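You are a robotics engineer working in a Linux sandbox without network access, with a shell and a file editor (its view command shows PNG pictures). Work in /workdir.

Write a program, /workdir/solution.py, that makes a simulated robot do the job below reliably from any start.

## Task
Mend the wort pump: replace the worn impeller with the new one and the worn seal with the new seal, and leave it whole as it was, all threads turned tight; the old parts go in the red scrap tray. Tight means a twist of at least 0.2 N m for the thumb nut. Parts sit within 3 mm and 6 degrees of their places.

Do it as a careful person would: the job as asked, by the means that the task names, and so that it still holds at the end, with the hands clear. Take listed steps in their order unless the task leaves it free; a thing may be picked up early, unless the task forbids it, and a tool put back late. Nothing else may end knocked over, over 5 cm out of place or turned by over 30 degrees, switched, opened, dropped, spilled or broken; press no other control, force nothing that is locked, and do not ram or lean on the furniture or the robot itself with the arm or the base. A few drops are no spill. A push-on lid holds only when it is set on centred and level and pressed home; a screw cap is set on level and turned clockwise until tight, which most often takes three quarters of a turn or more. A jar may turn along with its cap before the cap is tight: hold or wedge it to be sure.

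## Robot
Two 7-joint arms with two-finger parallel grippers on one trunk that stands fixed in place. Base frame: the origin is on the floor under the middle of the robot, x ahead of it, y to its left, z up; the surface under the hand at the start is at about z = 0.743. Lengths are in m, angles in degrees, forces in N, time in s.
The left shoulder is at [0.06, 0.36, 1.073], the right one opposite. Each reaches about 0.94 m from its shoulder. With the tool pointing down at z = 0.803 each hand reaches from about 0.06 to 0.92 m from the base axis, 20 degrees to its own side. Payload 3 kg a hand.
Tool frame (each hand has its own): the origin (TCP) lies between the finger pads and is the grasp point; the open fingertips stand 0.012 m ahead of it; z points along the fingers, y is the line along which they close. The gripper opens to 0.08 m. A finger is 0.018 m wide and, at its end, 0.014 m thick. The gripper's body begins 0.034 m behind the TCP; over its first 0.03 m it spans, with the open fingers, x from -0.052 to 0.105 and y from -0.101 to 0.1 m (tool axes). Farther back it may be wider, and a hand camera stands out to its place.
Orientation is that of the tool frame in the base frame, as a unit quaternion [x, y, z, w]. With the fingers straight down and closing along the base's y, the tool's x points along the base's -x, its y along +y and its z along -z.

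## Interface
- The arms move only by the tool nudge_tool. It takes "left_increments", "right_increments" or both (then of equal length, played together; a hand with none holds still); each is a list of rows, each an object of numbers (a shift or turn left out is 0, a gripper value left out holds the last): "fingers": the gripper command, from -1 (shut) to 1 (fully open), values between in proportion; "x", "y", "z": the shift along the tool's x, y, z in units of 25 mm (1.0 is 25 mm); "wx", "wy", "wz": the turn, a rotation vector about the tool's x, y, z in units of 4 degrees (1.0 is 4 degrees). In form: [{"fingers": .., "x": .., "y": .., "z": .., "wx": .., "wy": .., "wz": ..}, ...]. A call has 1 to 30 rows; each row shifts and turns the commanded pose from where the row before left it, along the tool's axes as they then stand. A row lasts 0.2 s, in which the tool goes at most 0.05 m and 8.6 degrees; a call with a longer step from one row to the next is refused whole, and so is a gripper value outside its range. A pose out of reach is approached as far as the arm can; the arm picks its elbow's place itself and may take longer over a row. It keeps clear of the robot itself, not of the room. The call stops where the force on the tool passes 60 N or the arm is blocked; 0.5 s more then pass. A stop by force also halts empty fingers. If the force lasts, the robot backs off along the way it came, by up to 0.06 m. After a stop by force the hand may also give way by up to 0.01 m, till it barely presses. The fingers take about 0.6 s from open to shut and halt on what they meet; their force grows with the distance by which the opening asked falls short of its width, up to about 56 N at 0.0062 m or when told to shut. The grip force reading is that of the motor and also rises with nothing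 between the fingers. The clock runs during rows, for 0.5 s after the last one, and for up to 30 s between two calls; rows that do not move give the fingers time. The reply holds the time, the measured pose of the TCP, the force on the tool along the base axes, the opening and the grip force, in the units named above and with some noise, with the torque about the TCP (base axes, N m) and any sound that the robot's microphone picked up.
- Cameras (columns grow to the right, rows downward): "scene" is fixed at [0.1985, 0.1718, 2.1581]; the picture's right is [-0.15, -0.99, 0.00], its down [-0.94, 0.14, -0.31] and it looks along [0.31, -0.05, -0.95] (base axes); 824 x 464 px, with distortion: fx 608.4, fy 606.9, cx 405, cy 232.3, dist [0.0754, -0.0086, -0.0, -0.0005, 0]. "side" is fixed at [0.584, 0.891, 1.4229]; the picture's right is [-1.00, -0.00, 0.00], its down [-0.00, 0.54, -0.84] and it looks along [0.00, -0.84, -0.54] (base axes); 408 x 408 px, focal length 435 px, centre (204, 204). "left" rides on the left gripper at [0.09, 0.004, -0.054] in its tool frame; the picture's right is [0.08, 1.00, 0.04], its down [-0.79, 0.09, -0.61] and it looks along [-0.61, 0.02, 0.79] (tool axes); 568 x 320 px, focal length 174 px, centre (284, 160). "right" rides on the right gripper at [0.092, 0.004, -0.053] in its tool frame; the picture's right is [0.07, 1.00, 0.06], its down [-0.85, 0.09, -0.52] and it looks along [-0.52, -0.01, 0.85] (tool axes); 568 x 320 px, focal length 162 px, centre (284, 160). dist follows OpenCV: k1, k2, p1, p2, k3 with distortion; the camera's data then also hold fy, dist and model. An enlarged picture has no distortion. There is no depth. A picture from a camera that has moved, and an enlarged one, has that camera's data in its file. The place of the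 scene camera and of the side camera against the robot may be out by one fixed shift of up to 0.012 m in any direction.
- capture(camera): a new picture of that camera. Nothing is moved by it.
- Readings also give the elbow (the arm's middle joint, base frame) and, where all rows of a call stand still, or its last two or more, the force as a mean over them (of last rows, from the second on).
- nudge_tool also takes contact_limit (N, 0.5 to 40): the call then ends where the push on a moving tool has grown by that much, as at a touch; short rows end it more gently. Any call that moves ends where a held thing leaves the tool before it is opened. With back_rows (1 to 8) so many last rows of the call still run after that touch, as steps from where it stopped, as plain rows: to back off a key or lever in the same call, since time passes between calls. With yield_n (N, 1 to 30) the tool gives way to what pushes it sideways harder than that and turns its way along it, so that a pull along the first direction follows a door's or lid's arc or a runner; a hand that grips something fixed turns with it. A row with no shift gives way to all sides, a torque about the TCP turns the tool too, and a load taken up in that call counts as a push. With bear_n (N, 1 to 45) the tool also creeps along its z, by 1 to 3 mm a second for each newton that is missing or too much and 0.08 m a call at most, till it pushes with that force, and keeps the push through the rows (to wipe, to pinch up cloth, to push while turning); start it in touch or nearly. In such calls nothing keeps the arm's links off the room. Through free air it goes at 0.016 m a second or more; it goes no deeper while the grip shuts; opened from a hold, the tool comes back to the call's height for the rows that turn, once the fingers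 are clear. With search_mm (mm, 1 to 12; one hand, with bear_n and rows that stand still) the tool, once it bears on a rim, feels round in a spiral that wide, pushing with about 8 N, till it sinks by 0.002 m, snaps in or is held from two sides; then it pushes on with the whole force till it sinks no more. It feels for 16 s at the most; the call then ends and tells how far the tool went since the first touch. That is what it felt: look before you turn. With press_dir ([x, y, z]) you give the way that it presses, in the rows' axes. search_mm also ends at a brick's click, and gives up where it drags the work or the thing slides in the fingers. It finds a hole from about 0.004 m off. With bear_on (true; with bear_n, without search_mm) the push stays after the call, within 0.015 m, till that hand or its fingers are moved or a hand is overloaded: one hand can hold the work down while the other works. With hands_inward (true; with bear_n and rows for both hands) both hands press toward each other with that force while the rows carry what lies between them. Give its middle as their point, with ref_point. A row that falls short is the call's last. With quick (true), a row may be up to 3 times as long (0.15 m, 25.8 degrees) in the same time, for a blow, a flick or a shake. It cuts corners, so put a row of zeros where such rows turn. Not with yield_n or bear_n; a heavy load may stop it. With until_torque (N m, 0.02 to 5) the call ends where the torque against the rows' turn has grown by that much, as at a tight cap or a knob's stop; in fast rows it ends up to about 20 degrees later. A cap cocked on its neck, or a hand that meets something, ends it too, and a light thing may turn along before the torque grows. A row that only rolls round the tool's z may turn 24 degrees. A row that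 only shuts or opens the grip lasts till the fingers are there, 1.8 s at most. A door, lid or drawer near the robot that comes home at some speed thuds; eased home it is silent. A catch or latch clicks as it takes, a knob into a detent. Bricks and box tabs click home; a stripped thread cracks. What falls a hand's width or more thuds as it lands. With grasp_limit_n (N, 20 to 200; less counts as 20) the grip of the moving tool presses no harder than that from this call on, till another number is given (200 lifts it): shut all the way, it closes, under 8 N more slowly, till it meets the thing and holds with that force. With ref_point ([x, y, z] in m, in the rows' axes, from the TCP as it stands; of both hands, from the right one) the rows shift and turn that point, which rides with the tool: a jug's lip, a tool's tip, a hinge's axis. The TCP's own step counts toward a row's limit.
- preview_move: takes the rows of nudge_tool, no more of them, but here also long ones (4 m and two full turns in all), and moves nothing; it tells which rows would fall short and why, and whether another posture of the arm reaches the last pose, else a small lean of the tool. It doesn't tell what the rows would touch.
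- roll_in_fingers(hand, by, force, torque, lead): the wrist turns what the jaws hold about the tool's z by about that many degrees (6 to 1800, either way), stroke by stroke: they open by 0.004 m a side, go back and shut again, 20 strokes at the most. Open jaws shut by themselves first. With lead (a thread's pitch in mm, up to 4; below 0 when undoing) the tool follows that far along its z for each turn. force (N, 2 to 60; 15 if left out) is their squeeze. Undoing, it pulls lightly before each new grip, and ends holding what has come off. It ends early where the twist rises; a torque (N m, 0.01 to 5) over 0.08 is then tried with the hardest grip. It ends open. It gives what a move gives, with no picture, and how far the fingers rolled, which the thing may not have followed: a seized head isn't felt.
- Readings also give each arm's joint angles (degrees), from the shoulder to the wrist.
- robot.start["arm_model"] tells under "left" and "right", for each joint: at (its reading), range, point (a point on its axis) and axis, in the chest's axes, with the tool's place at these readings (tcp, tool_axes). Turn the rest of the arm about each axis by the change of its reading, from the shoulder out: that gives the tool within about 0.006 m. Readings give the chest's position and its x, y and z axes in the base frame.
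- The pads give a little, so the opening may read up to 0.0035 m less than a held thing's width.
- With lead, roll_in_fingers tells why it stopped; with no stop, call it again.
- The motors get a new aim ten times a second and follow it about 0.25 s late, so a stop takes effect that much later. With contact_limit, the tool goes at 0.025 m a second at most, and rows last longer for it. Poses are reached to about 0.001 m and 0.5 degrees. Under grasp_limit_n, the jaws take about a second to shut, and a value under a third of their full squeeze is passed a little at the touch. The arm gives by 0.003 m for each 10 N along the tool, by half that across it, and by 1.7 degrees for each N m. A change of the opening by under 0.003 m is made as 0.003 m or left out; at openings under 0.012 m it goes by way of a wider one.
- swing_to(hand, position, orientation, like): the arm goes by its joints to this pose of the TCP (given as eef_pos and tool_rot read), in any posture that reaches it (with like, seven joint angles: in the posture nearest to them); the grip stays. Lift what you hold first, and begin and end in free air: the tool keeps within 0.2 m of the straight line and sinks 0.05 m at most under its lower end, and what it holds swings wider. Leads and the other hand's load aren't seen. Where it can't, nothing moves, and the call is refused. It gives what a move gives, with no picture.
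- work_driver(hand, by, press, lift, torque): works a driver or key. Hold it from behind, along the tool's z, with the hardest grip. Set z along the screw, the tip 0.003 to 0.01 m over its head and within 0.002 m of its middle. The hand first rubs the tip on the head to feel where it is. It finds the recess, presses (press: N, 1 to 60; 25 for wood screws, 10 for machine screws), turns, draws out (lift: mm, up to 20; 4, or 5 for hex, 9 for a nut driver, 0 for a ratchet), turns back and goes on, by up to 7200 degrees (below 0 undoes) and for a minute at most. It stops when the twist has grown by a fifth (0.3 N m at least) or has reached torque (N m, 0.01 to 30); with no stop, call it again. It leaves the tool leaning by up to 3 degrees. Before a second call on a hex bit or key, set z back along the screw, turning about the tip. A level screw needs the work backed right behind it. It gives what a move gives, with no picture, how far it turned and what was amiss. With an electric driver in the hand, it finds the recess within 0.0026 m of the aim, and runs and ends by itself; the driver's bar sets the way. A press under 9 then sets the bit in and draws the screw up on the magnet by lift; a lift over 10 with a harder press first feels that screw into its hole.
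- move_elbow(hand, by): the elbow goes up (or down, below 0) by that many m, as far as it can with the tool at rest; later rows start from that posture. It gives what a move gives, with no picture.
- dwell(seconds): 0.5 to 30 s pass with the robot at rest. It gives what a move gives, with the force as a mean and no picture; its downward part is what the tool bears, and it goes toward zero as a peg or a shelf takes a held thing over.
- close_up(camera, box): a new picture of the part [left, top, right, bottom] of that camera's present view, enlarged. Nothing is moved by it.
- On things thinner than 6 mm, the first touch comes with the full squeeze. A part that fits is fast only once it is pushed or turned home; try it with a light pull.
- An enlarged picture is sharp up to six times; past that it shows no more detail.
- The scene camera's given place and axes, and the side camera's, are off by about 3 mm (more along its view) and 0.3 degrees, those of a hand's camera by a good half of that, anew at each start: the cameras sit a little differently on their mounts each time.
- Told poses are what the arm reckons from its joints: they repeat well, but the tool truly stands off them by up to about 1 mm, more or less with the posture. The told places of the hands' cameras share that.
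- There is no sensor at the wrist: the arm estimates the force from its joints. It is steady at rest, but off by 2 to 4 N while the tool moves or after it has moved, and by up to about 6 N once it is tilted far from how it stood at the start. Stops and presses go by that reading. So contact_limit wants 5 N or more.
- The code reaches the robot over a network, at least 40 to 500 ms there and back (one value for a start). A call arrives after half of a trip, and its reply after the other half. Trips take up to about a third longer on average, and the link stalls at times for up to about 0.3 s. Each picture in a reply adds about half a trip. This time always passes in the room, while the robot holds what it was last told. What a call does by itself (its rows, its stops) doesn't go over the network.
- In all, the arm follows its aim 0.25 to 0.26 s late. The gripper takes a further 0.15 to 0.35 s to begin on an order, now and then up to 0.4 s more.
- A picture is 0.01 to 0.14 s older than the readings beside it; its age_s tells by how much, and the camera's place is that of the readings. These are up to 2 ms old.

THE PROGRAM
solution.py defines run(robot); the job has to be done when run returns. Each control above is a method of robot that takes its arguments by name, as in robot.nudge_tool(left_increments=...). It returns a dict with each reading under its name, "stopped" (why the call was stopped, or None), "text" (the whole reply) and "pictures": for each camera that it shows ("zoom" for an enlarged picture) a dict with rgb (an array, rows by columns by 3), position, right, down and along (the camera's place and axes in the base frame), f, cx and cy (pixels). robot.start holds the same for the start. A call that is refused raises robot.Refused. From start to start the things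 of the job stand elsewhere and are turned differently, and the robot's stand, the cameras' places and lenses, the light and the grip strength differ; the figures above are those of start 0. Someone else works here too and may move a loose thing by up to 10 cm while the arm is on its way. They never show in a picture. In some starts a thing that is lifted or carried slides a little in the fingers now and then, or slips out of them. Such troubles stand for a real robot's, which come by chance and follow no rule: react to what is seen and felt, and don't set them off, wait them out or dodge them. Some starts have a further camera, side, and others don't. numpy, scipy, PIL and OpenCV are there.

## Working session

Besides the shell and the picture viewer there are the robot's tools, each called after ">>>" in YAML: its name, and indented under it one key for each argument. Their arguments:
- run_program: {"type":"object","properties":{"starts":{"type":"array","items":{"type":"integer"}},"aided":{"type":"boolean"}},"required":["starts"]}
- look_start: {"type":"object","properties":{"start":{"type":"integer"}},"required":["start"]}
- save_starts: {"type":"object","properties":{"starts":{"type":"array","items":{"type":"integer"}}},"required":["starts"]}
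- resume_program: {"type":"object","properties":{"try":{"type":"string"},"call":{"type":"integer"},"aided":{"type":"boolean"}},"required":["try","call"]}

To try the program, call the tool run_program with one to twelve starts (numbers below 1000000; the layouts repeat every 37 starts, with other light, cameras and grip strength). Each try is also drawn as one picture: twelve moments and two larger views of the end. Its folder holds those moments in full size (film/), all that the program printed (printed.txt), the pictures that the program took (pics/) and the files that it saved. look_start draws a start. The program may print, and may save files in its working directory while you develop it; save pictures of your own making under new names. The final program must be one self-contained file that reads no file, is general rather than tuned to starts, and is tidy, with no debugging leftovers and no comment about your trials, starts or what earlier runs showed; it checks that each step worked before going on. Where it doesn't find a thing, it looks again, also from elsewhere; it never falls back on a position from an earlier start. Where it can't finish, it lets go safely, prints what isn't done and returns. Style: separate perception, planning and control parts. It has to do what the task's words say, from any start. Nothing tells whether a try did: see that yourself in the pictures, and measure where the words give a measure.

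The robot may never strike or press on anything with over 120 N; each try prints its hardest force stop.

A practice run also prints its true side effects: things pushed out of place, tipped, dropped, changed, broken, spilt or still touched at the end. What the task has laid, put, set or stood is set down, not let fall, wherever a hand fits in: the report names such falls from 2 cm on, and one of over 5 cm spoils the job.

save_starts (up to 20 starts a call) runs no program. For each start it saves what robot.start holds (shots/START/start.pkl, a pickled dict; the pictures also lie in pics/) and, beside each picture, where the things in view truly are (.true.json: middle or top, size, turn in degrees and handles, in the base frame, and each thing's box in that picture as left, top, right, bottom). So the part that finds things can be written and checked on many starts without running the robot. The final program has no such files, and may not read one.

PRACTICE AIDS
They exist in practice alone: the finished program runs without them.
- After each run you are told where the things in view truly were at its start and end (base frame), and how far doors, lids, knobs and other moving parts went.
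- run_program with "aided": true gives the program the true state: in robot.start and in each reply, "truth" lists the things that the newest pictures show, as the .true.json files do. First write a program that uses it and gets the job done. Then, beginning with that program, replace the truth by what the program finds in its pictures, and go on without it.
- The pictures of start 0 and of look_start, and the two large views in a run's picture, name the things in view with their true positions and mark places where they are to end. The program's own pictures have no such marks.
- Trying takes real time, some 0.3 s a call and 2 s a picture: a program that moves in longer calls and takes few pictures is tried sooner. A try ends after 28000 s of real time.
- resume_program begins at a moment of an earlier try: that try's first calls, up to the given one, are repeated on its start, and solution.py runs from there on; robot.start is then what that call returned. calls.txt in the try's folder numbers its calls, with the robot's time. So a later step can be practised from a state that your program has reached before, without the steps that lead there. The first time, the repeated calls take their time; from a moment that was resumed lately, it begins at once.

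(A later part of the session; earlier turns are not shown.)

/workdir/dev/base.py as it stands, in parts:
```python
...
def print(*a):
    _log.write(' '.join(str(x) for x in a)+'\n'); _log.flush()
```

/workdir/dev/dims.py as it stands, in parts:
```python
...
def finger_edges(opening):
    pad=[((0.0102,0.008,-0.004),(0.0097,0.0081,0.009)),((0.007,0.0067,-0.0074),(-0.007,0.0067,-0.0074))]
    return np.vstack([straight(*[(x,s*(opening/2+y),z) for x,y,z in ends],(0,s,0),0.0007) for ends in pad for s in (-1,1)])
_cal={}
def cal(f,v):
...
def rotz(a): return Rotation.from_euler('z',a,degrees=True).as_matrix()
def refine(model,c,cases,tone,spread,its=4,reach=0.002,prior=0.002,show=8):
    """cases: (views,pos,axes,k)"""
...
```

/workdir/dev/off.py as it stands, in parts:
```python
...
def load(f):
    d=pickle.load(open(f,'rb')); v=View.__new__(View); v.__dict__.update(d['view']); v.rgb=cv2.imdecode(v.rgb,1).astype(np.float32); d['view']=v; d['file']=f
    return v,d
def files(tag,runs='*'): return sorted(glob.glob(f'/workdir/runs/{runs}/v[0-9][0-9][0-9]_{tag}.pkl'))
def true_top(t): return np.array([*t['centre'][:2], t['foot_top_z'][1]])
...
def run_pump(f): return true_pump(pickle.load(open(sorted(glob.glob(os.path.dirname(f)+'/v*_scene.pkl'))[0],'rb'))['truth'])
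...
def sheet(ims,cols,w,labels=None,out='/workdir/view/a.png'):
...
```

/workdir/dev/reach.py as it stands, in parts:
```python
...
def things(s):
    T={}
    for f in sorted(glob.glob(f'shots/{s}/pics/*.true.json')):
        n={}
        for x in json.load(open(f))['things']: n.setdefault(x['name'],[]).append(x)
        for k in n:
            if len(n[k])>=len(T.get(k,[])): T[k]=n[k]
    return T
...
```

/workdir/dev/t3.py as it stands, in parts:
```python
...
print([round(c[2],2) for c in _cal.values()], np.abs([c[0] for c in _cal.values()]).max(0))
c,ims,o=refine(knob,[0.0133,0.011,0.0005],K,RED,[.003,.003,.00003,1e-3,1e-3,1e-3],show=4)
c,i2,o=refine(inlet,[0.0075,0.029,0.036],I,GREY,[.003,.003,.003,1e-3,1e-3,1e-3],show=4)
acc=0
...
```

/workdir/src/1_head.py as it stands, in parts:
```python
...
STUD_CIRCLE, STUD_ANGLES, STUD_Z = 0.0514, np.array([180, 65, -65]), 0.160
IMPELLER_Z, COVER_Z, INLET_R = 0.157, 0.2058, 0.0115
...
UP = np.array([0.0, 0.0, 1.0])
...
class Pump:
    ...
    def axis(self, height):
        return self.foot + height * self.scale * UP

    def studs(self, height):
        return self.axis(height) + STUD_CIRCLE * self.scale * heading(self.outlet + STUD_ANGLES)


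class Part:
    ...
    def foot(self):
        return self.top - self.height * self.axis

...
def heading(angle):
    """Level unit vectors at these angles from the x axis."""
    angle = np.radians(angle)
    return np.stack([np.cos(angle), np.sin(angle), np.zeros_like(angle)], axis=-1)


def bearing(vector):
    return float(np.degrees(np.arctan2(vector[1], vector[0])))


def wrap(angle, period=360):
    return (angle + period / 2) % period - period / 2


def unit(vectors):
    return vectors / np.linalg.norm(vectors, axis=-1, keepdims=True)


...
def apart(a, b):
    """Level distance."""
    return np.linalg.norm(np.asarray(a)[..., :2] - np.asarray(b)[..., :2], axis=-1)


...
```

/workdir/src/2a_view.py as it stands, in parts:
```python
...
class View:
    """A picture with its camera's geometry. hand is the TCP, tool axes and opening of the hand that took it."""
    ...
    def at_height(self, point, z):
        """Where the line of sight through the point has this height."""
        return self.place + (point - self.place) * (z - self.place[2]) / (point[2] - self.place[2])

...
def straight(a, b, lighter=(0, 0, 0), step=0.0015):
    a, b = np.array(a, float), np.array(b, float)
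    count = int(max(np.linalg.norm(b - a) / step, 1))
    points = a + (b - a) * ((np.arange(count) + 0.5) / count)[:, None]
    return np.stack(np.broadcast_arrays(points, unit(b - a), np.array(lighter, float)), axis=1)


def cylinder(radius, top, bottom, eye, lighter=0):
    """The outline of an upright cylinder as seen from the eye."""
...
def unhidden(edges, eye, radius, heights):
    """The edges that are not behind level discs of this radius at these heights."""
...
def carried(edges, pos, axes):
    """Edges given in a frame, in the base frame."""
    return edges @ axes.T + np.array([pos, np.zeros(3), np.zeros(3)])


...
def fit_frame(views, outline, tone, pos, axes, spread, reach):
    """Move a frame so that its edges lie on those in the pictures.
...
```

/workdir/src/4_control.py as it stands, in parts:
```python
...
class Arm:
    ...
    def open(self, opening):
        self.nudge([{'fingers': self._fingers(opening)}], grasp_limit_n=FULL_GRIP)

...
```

View /workdir/view/a.png

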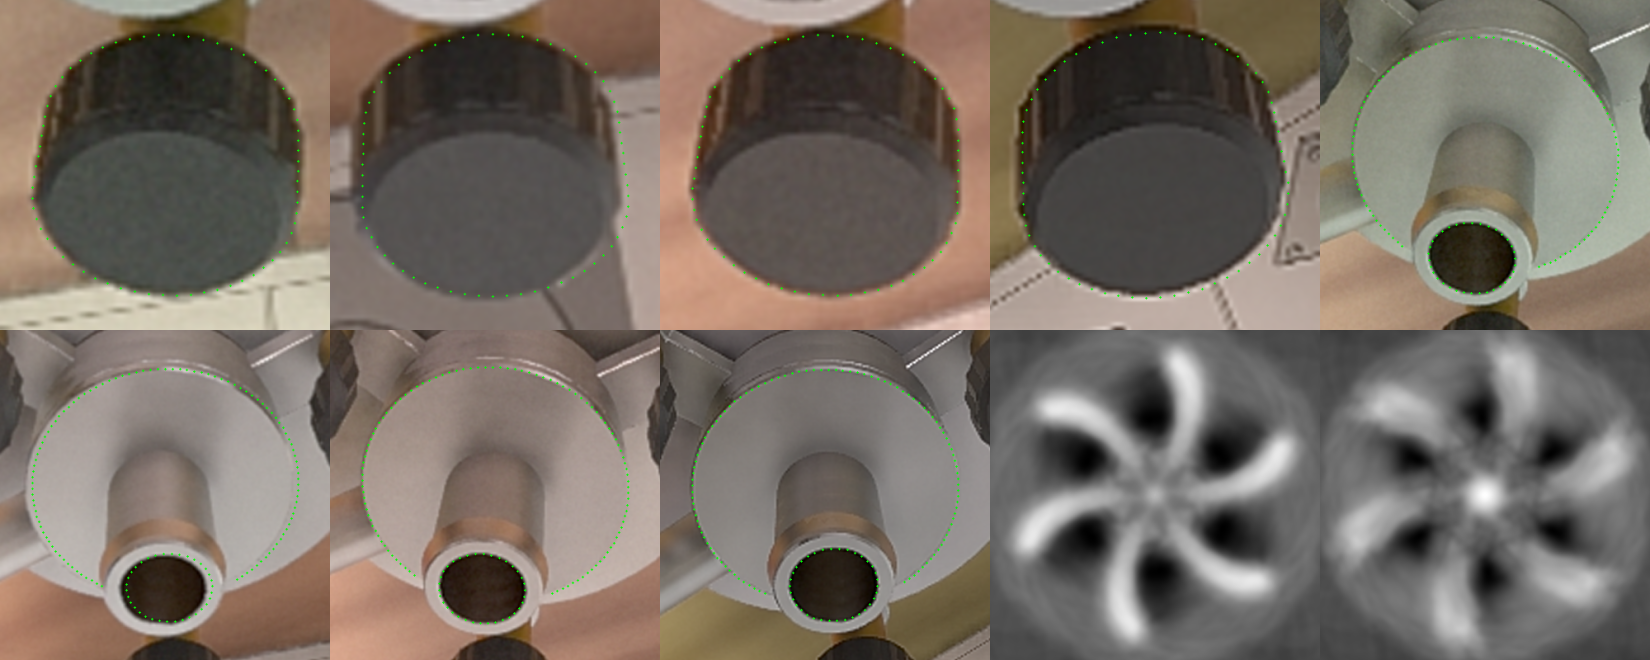

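```bash
cd /workdir && cat > dev/t4.py <<'EOF'
exec(open('dev/dims.py').read())
def head(eye,zs):
    e=[arc(0.0082,0,1),unhidden(arc(0.030,-0.0354),eye,0.0115,np.linspace(0,-0.035,8))]
    for a,z in zip(STUD_ANGLES,zs):
        m=STUD_CIRCLE*heading(a)+z*UP; e.append(carried(cylinder(0.0136,-0.0003,-0.0112,eye-m,1),m,np.eye(3)))
    return np.vstack(e)
A=[]
for run in sorted(glob.glob('/workdir/runs/032*')):
    F=sorted(glob.glob(run+'/v[0-9][0-9][0-9]_pump.pkl')); V=[cal(f,load(f)[0]) for f in F]; T=load(F[-1])[1]['truth']; P=run_pump(F[0]); k=P.scale
    zs=[(true_top(min(T['thumb nut'],key=lambda t:apart(t['centre'],s)))[2]-P.axis(COVER_Z)[2])/k for s in P.studs(0)]
    o=[]
    for v in V:
        p,R,s=fit_frame([v],lambda e:head(e/k,zs)*np.array([k,1,1])[:,None],RED,P.axis(COVER_Z),rotz(P.outlet),np.array([.005]*3+[1e-3,1e-3,2]),0.003)
        o.append((p,s,bearing(R[:,0])-P.outlet))
    M=np.vstack([np.hstack([np.eye(2),v.hand[1][:2,:2]]) for v in V]); b=np.concatenate([x[0][:2] for x in o]); s=np.linalg.lstsq(M,b,rcond=None)[0]
    dz=[x[0][2]-P.axis(COVER_Z)[2] for x in o]; A.append([*(s[:2]-P.foot[:2]),*s[2:],np.mean(dz)])
    print(run[-7:],'axis err',((s[:2]-P.foot[:2])*1000).round(1),'tool-frame bias',(s[2:]*1000).round(2),'dz',(np.array(dz)*1000).round(1),[round(float(x[1]),2) for x in o],[round(x[2],2) for x in o],np.abs(M@s-b).max().round(4))
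print(np.mean(A,0)*1000,np.std(A,0)*1000)
EOF
python3 dev/t4.py
```

```text
_start0 axis err [-0.1 -0.3] tool-frame bias [-0.98  0.  ] dz [-1.3 -0.6] [0.72, 0.77] [0.02, 0.02] 0.0
_start1 axis err [-0.  -0.1] tool-frame bias [-0.7  -0.03] dz [-1.4 -1. ] [0.8, 0.8] [-0.24, -0.17] 0.0
start10 axis err [-0.3 -0.2] tool-frame bias [-1.04 -0.1 ] dz [-1.5 -0.4] [0.82, 0.89] [0.39, 0.28] 0.0
start12 axis err [0.  0.3] tool-frame bias [-0.71 -0.61] dz [-0.7 -0.6 -0.3] [0.82, 0.77, 0.88] [-0.15, -0.41, -0.28] 0.0002
start15 axis err [0.  0.1] tool-frame bias [-0.96 -0.76] dz [-0.9 -0.5] [0.71, 0.77] [0.71, 0.46] 0.0
_start2 axis err [ 0.  -0.1] tool-frame bias [-0.4  -0.24] dz [-0.7 -0.6] [0.75, 0.8] [-0.02, 0.15] 0.0
_start3 axis err [-0.4  0.2] tool-frame bias [-1.07 -0.09] dz [-2.  -1.5] [0.78, 0.83] [0.46, 0.5] 0.0
_start5 axis err [-0.3 -0.7] tool-frame bias [-1.34 -0.41] dz [-0.2  0.4] [0.74, 0.85] [0.39, 0.57] 0.0
_start6 axis err [-1.1 -0.1] tool-frame bias [-0.91 -0.39] dz [-2.2 -1.9] [0.79, 0.83] [-0.24, -0.1] 0.0
_start7 axis err [-0.5  1.3] tool-frame bias [-0.93 -0.06] dz [-2.5 -2.6] [0.68, 0.72] [0.2, 0.38] 0.0
_start8 axis err [ 0.7 -0.6] tool-frame bias [-1.01 -0.22] dz [0.1 0.4] [0.75, 0.85] [0.18, -0.26] 0.0
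_start9 axis err [-0.2 -1.2] tool-frame bias [-0.83 -0.59] dz [-0.9 -0.3] [0.77, 0.78] [0.23, -0.05] 0.0
[-0.1736 -0.1222 -0.9073 -0.2911 -0.9598] [0.418  0.5721 0.2217 0.2461 0.7858]
```

```bash
cd /workdir && python3 - <<'EOF'
s=open('dev/dims.py').read()
s=s.replace("pad=[((0.0102,0.008,-0.004),(0.0097,0.0081,0.009)),((0.007,0.0067,-0.0074),(-0.007,0.0067,-0.0074))]","pad=[((0.0111,0.008,-0.005),(0.0106,0.0081,0.008)),((0.0079,0.0067,-0.0084),(-0.0061,0.0067,-0.0084))]").replace("(x,s*(opening/2+y),z)","(x,0.0003+s*(opening/2+y),z)")
s+='''
def old(f):
    d=json.load(open(f+'.json')); d['rgb']=cv2.imread(f+'.png')[:,:,::-1]; return View(d)
'''
open('dev/dims.py','w').write(s)
EOF
python3 dev/t4.py | tail -1
cat > dev/t5.py <<'EOF'
exec(open('dev/dims.py').read())
def imp(c,eye):
    hole,hub,vz,t,y0,y1,y2,y3,dr,dz,br,dt=c
    P=np.array([(0.0065,y0,-vz),(0.0115,y1,-vz),(0.0165,y2,-vz),(0.0205,y3,-vz)])
    vane=[]
    for a,b in zip(P,P[1:]):
        n=np.cross(UP,unit(b-a)); vane+=[straight(a+s*t*n,b+s*t*n,-s*n) for s in (-1,1)]
    vane=np.vstack(vane)
    e=[arc(hole,0,1),arc(hub,0,-1)]+[carried(vane,np.zeros(3),rotz(a)) for a in range(0,360,60)]
    e+=[cylinder(dr,-dz,-dz-dt,eye),unhidden(cylinder(br,-dz-dt,-0.043,eye),eye,dr,[-dz,-dz-dt])]
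    return np.vstack(e)
M=[];S=[]
for run in sorted(glob.glob('/workdir/runs/032*')):
    f=glob.glob(run+'/*new_impeller.pkl')[0]; v,d=load(f); t=d['truth']['new impeller'][0]; P=run_pump(f)
    if not run.endswith('t7'): M.append(([cal(f,v)],true_top(t),rotz(t['yaw']),P.scale))
    f=glob.glob(run+'/*new_seal.pkl')[0]; v,d=load(f); t=d['truth']['new seal'][0]
    S.append(([cal(f,v)],true_top(t),np.eye(3),P.scale))
c,i1,o=refine(imp,[.0032,.006,.001,.0008,0,.0015,.0045,.0085,.0225,.014,.0155,.002],M,GREY,[.003,.003,.00003,1e-3,1e-3,.03],its=6,show=4)
def ring(c,eye):
    ro,ri,top,bot=c; toward=bearing(eye)
    return np.vstack([cylinder(ro,-top,-bot,eye,1),arc(ri,-top,-1,toward-80,160),arc(ri,-bot,-1,toward+100,160)])
c,i2,o=refine(ring,[.030,.025,.0005,.0045],S,NOT_BLUE,[.003,.003,.00003,1e-3,1e-3,1e-3],show=2)
def cover(c,eye):
    lz,hole,end,half,lt,outr,outz,outl,bot=c
    lug=np.vstack([arc(hole,-lz,middle=STUD_CIRCLE*heading(0)),arc(end,-lz,0,-120,240,STUD_CIRCLE*heading(0))]+[straight((0.031,s*half,-lz),(0.045,s*half,-lz)) for s in (-1,1)])
    n=unit(np.cross([1,0,0],eye+outz*UP))
    low=np.vstack([carried(lug,np.zeros(3),rotz(a)) for a in STUD_ANGLES]+[straight(np.array([0.032,0,-outz])+s*outr*n,np.array([outl,0,-outz])+s*outr*n) for s in (-1,1)])
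    e=np.vstack([arc(0.030,-0.0354),arc(0.030,-bot,0,bearing(eye)-70,140),unhidden(low,eye,0.030,np.linspace(-0.0354,-0.06,6))])
    return np.vstack([arc(0.0082,0,1),unhidden(e,eye,0.0115,np.linspace(0,-0.035,8))])
v=old('runs/025_start0/pics/336_zoom'); p=v.place+(np.array([(274-v.centre[0])/v.focal[0],(191-v.centre[1])/v.focal[0],1])@v.axes); p=v.at_height(p,0.813)
C=[([v],p,rotz(-89),1.05),([old('runs/025_start0/pics/343_zoom')],np.array([.68,.1692,.991]),rotz(-89),1.05),([old('runs/025_start0/pics/360_zoom')],np.array([.68,.1692,.959]),rotz(-89),1.05)]
c,i3,o=refine(cover,[.058,.0037,.0085,.006,.006,.007,.047,.07,.0665],C,GREY,[.003,.003,.003,.5,.5,3],its=6,reach=0.003,show=3)
def nut(c,eye): return np.vstack([cylinder(0.0136,-0.0003,-0.0112,eye,1),unhidden(cylinder(c[0],-0.0112,-c[1],eye),eye,0.0136,[0,-0.0112])])
N=[([old('runs/025_start0/pics/365_zoom')],np.array([.47,.26,.7863]),np.eye(3),1.05)]
c,i4,o=refine(nut,[.0065,.0412],N,RED,[.003,.003,.002,1e-3,1e-3,1e-3],reach=0.004,show=1)
sheet(i1+i2+i3+i4,5,380)
EOF
time python3 dev/t5.py
```

```text
[-0.17   -0.1238 -0.0082  0.0075  0.0407] [0.4177 0.5705 0.2206 0.2452 0.7886]
[ 2.95  6.61  2.44  1.13 -0.22  0.59  3.38  8.69 23.57 16.23 17.21 -1.54] support 0.34
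[ 3.21  6.77  2.71  1.2  -0.18  0.5   3.14  8.56 23.53 15.66 17.25 -0.59] support 0.50
[ 3.3   6.79  2.84  1.17 -0.09  0.45  3.14  8.58 23.54 15.5  17.33 -0.25] support 0.52
[ 3.35  6.79  2.89  1.16 -0.06  0.43  3.15  8.58 23.53 15.1  17.37  0.23] support 0.52
[ 3.36  6.78  2.89  1.16 -0.05  0.45  3.14  8.63 23.55 14.71 17.37  0.5 ] support 0.51
[ 3.37  6.78  2.87  1.17 -0.04  0.46  3.15  8.65 23.54 14.34 17.39  0.86] support 0.50
sigma [0.03 0.03 0.05 0.01 0.05 0.04 0.05 0.07 0.03 0.08 0.04 0.15]
pos mean [ 1.27 -1.33  0.03] sd [1.19 1.   0.11] min support 0.16
[31.82 26.74  6.34 10.19] support 0.72
[31.96 26.79  7.08 10.76] support 0.52
[31.51 26.4   5.45  9.08] support 0.38
[31.94 26.78  7.14 10.82] support 0.60
sigma [0.23 0.19 0.94 0.97]
pos mean [ 1.18 -1.87  0.03] sd [1.3  1.4  0.22] min support 0.14
[57.64  3.4   8.77  6.94  6.    7.53 47.27 70.   65.85] support 0.56
[57.54  3.27  8.94  7.55  6.    8.05 47.87 70.   65.61] support 0.58
[57.73  3.24  9.02  7.69  6.    8.26 47.9  70.   65.64] support 0.62
[57.85  3.22  9.05  7.77  6.    8.38 47.86 70.   65.6 ] support 0.62
[57.9   3.23  9.09  7.85  6.    8.46 47.58 70.   65.5 ] support 0.62
[57.94  3.23  9.12  7.88  6.    8.51 47.24 70.   65.4 ] support 0.63
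sigma [0.15 0.05 0.05 0.05 2.   0.1  0.51 2.   0.24]
pos mean [-0.87  0.32 -0.03] sd [1.09 0.97 0.75] min support 0.49
[ 7.06 38.53] support 0.85
[ 7.13 38.6 ] support 1.00
[ 7.12 38.56] support 1.00
[ 7.12 38.55] support 1.00
sigma [0.1  0.37]
pos mean [-1.7  -1.07 -0.63] sd [0. 0. 0.] min support 1.00
real	0m8.523s
user	0m8.452s
sys	0m0.300s
```

View /workdir/view/a.png

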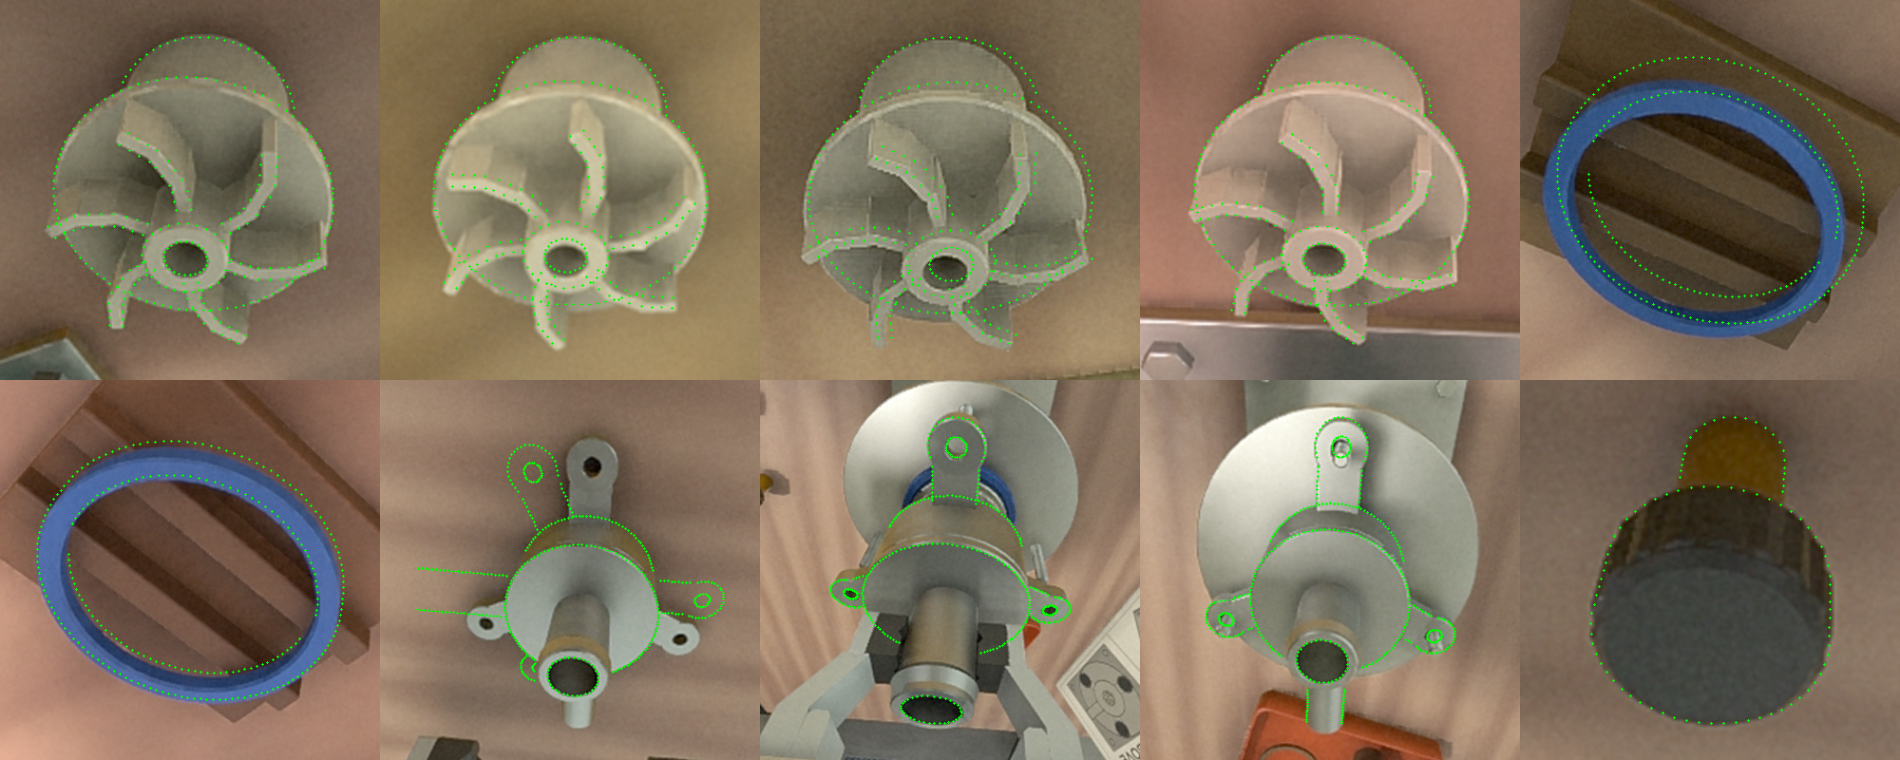

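```bash
cd /workdir && cat > dev/t6.py <<'EOF'
exec(open('dev/dims.py').read())
def ring(c,eye):
    ro,ri,top,bot=c; toward=bearing(eye)
    return np.vstack([cylinder(ro,-top,-bot,eye,1),arc(ri,-top,-1,toward-80,160),arc(ri,-bot,-1,toward+100,160)])
for run in sorted(glob.glob('/workdir/runs/032*'))[:8]:
    o=[]
    for f in (glob.glob(run+'/*new_seal.pkl')[0],sorted(glob.glob(run+'/*wide.pkl'))[0]):
        v,d=load(f); t=d['truth']['new seal'][0]; k=run_pump(f).scale; cal(f,v)
        p,R,s=fit_frame([v],lambda e:ring(k*np.array([.03,.025,.0003,.0047]),e),NOT_BLUE,true_top(t),np.eye(3),np.array([.01,.01,.01,1e-3,1e-3,1e-3]),0.006)
        o+=[((p-true_top(t))*1000).round(1),round(float(s),2),((v.place-v.hand[0])@v.hand[1]).round(4)]
    print(run[-7:],round(k,3),t['size'],*o)
EOF
python3 dev/t6.py
```

```text
_start0 1.05 [0.063, 0.063, 0.005] [-0.2 -0.5  1.1] 0.79 [ 0.09    0.0048 -0.0569] [-0.4 -0.4  2.2] 0.93 [ 0.0902  0.0047 -0.0568]
_start1 0.928 [0.056, 0.056, 0.005] [-0.4  0.6  1.2] 0.77 [ 0.0863 -0.002  -0.0548] [-0.4  0.6  1.8] 0.84 [ 0.0864 -0.002  -0.0548]
start10 0.923 [0.055, 0.055, 0.005] [-0.5 -0.5  1.5] 0.86 [ 0.0899  0.0005 -0.0535] [-0.3 -0.6  2.3] 0.9 [ 0.0899  0.0004 -0.0536]
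start12 0.928 [0.056, 0.056, 0.005] [-0.3  0.5  2. ] 0.78 [ 0.0876 -0.0023 -0.0481] [-0.4  0.7  2.6] 0.98 [ 0.0876 -0.0023 -0.0482]
start15 0.977 [0.059, 0.059, 0.005] [0.1 0.1 1. ] 0.79 [ 0.0903 -0.0012 -0.0521] [-0.1  0.   1.8] 0.94 [ 0.0904 -0.0013 -0.0523]
_start2 0.928 [0.056, 0.056, 0.005] [0.3 1.1 2.1] 0.87 [ 0.0869  0.0011 -0.0531] [0.4 1.  2.9] 1.0 [ 0.087   0.0011 -0.0532]
_start3 1.025 [0.061, 0.061, 0.005] [0.5 0.5 0.5] 0.78 [ 0.0936  0.0057 -0.0543] [0.7 0.6 1.3] 0.84 [ 0.0937  0.0057 -0.0543]
_start5 0.957 [0.057, 0.057, 0.005] [ 0.3 -1.   2.1] 0.72 [ 0.0841  0.0052 -0.0493] [ 0.1 -0.8  2.6] 0.95 [ 0.0841  0.0052 -0.0494]
```

```bash
cd /workdir && python3 - <<'EOF'
s=open('dev/t5.py').read()
s=s.replace("[.0032,.006,.001,.0008,0,.0015,.0045,.0085,.0225,.014,.0155,.002],M,GREY,[.003,.003,.00003,1e-3,1e-3,.03],its=6,show=4","[.0032,.0065,.002,.001,0,.0005,.003,.0083,.0226,.0115,.0167,.0015],M,GREY,[.003,.003,.003,1e-3,1e-3,.03],its=5,show=4,prior=np.array([2]*8+[.001,2,2,.001])*1e-3")
s=s.replace("[.003,.003,.00003,1e-3,1e-3,1e-3],show=2","[.003,.003,.003,1e-3,1e-3,1e-3],show=2,prior=np.array([.001,2,.001,2])*1e-3,reach=0.003")
s=s.replace("([v],p,rotz(-89),1.05)","([v],p,rotz(bearing(v.axes[2])),1.05)")
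open('dev/t5.py','w').write(s)
EOF
python3 dev/t5.py | grep -B1 -A1 sigma
```

```text
[ 3.23  6.55  2.85  1.09 -0.09  0.56  3.59  9.7  22.6  13.04 16.23  1.5 ] support 0.69
sigma [0.03 0.02 0.04 0.01 0.05 0.03 0.04 0.09 0.   0.05 0.03 0.  ]
pos mean [ 0.56 -0.51  2.53] sd [1.88 1.17 3.6 ] min support 0.26
--
[30.   25.24  0.5   4.07] support 1.00
sigma [0.   0.02 0.   0.05]
pos mean [-0.34  0.3   1.7 ] sd [0.66 0.85 0.75] min support 0.99
--
[58.2   3.21  9.26  8.06  6.    8.02 46.45 70.   67.18] support 0.72
sigma [0.13 0.03 0.04 0.05 2.   0.13 1.68 2.   0.25]
pos mean [-0.44  0.29 -0.57] sd [1.67 0.94 0.64] min support 0.62
--
[ 7.12 38.55] support 1.00
sigma [0.1  0.37]
pos mean [-1.7  -1.07 -0.63] sd [0. 0. 0.] min support 1.00
```

View /workdir/view/a.png

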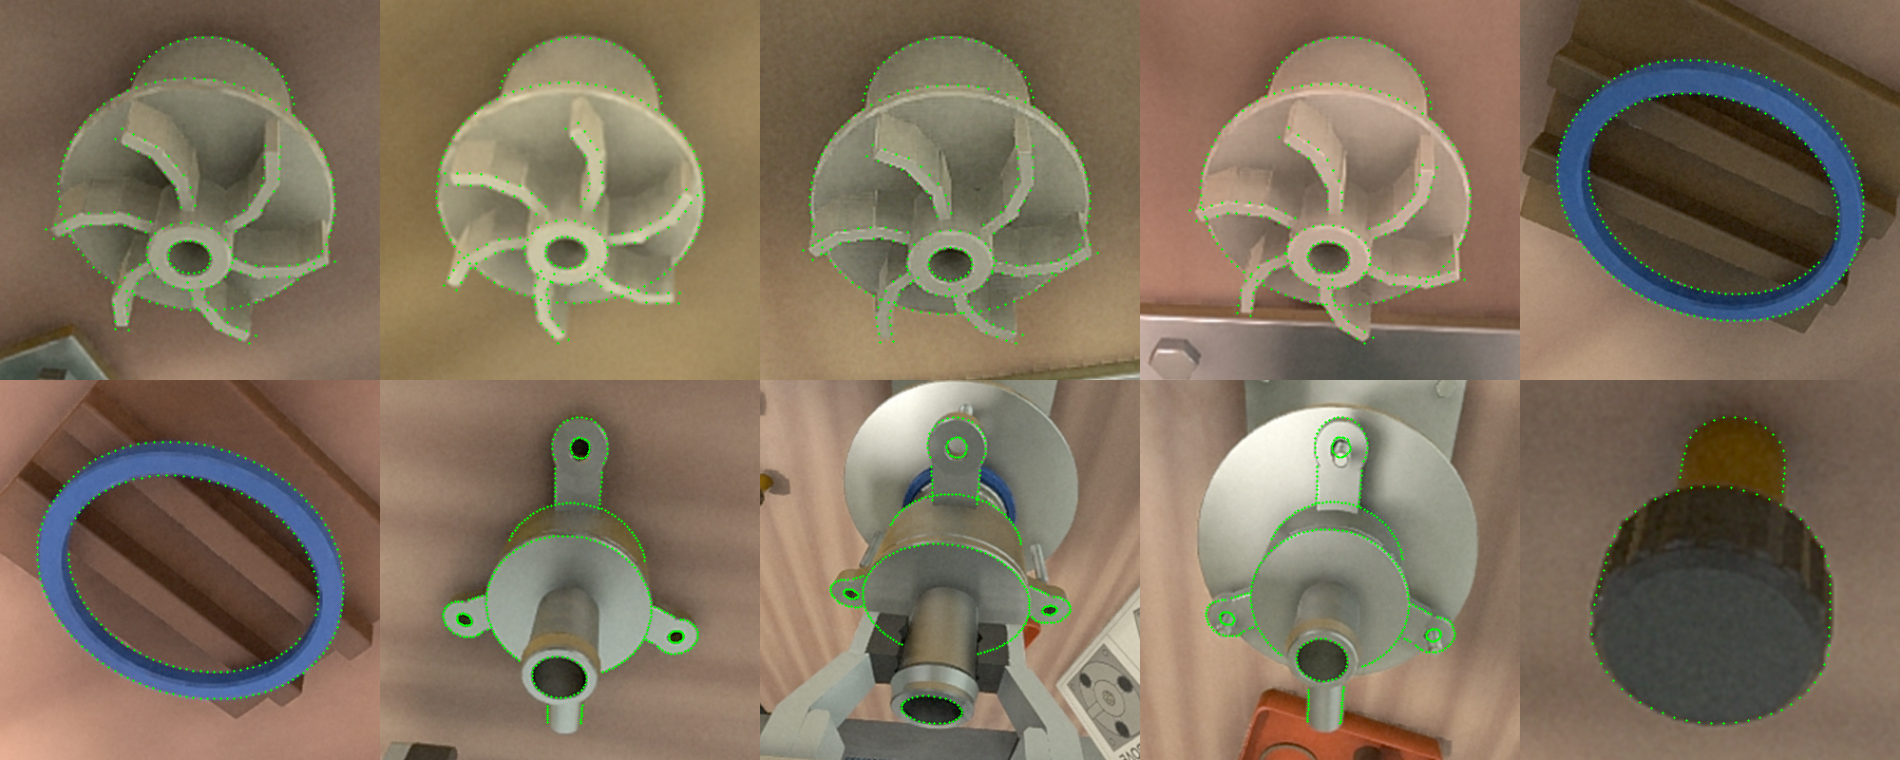

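```bash
cd /workdir && cat > dev/t7.py <<'EOF'
exec(open('dev/dims.py').read())
sys.path.insert(0,'dev'); from reach import things
R=[]
for s in range(37):
    T=things(s); cv=T['pump cover'][0]; tz=T['new impeller'][0]['foot_top_z'][0]; k=(cv['foot_top_z'][1]-tz)/COVER_Z
    if len(T['thumb nut'])<3: continue
    N=np.array([t['centre'] for t in T['thumb nut']]); c=np.array(cv['centre'])
    N=np.array([min(N,key=lambda n:apart(n,c+0.05*heading(cv['yaw']+a))) for a in STUD_ANGLES])
    o=least_squares(lambda x:apart(N,x[:2])-x[2],[*c[:2],0.05]).x
    R.append([o[2]/k*1000,apart(N[0],N[1])/k*1000,apart(N[0],N[2])/k*1000,apart(N[1],N[2])/k*1000,*[wrap(bearing(n[:2]-o[:2])-cv['yaw']-a) for n,a in zip(N,STUD_ANGLES)],T['new seal'][0]['size'][0]/k*500,T['new impeller'][0]['size'][0]/k*500,T['new impeller'][0]['size'][2]/k*1000,np.diff(T['new seal'][0]['foot_top_z'])[0]/k*1000,(T['new seal'][0]['foot_top_z'][0]-tz)*1000,(T['new seal'][0]['foot_top_z'][0]-tz)/k*1000,(T['scrap tray'][0]['top'][2]-tz)*1000,T['thumb nut'][0]['size'][2]/k*1000,cv['size'][2]/k*1000,min(t['foot_top_z'][1]-tz for t in T['thumb nut'])/k*1000])
print(np.mean(R,0).round(2));print(np.std(R,0).round(2))
for f in files('open_*'): cal(f,load(f)[0])
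E=np.array([c[0] for c in _cal.values()])*1000; print(E.mean(0),E.std(0)/np.sqrt(len(E)))
EOF
python3 dev/t7.py
```

```text
[ 51.45  86.77  86.82  93.25  -0.11  -0.08  -0.05  30.05  22.68  43.29   4.97  16.19  16.58   4.14  41.3   66.52 188.69]
[0.17 0.46 0.41 0.43 0.48 0.49 0.63 0.16 0.14 0.29 0.38 0.73 1.12 0.41 0.31 0.31 0.46]
[ 0.718  0.978 -0.947] [0.201 0.218 0.317]
```

```bash
cd /workdir && sed -i 's/-0.0084/-0.0071/g; s/(0.0111,0.008,-0.005),(0.0106,0.0081,0.008)/(0.0111,0.008,-0.004),(0.0106,0.0081,0.009)/' dev/dims.py && sed -i 's/\[0.0133,0.011,0.0005\]/[0.0136,0.0125,0.0016]/; s/\[0.0075,0.029,0.036\]/[0.0082,0.03,0.0354]/' dev/t3.py && python3 dev/t3.py | grep -B1 -A1 sigma | grep -v sigma; sed -i 's/-0.0003,-0.0112/-0.0016,-0.0125/' dev/t4.py dev/t5.py; python3 dev/t4.py | tail -1; sed -i 's/\[.0032,.0065,.002,.001,0,.0005,.003,.0083,.0226,.0115,.0167,.0015\]/[.0032,.0065,.0028,.0011,0,.0005,.0035,.0095,.0226,.013,.0162,.0015]/; s/-0.043,eye/-0.0433,eye/; s/-0.0112/-0.0125/g' dev/t5.py; python3 dev/t5.py | grep -B1 -A1 sigma | grep -v sigma
```

```text
[13.8  13.01  2.04] support 0.86
pos mean [-0.16 -0.14 -0.02] sd [0.54 0.77 0.28] min support 0.62
--
[ 8.3  30.3  35.78] support 0.79
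pos mean [-0.02 -0.06 -0.23] sd [0.44 0.6  0.76] min support 0.71
[-0.1528 -0.131   0.1187  0.0149 -0.1241] [0.3937 0.5694 0.2076 0.2523 0.7111]
[ 3.24  6.52  2.87  1.07 -0.09  0.56  3.58  9.7  22.6  13.06 16.13  1.5 ] support 0.85
pos mean [-0.33  0.02  3.53] sd [0.51 0.42 0.46] min support 0.84
--
[30.   25.24  0.5   4.07] support 1.00
pos mean [-0.34  0.29  0.4 ] sd [0.66 0.86 0.75] min support 0.99
--
[58.2   3.21  9.26  8.06  6.    8.02 46.45 70.   67.18] support 0.72
pos mean [-0.44  0.29 -0.57] sd [1.67 0.94 0.64] min support 0.62
--
[ 7.13 39.81] support 1.00
pos mean [-1.71 -1.06  0.74] sd [0. 0. 0.] min support 1.00
```

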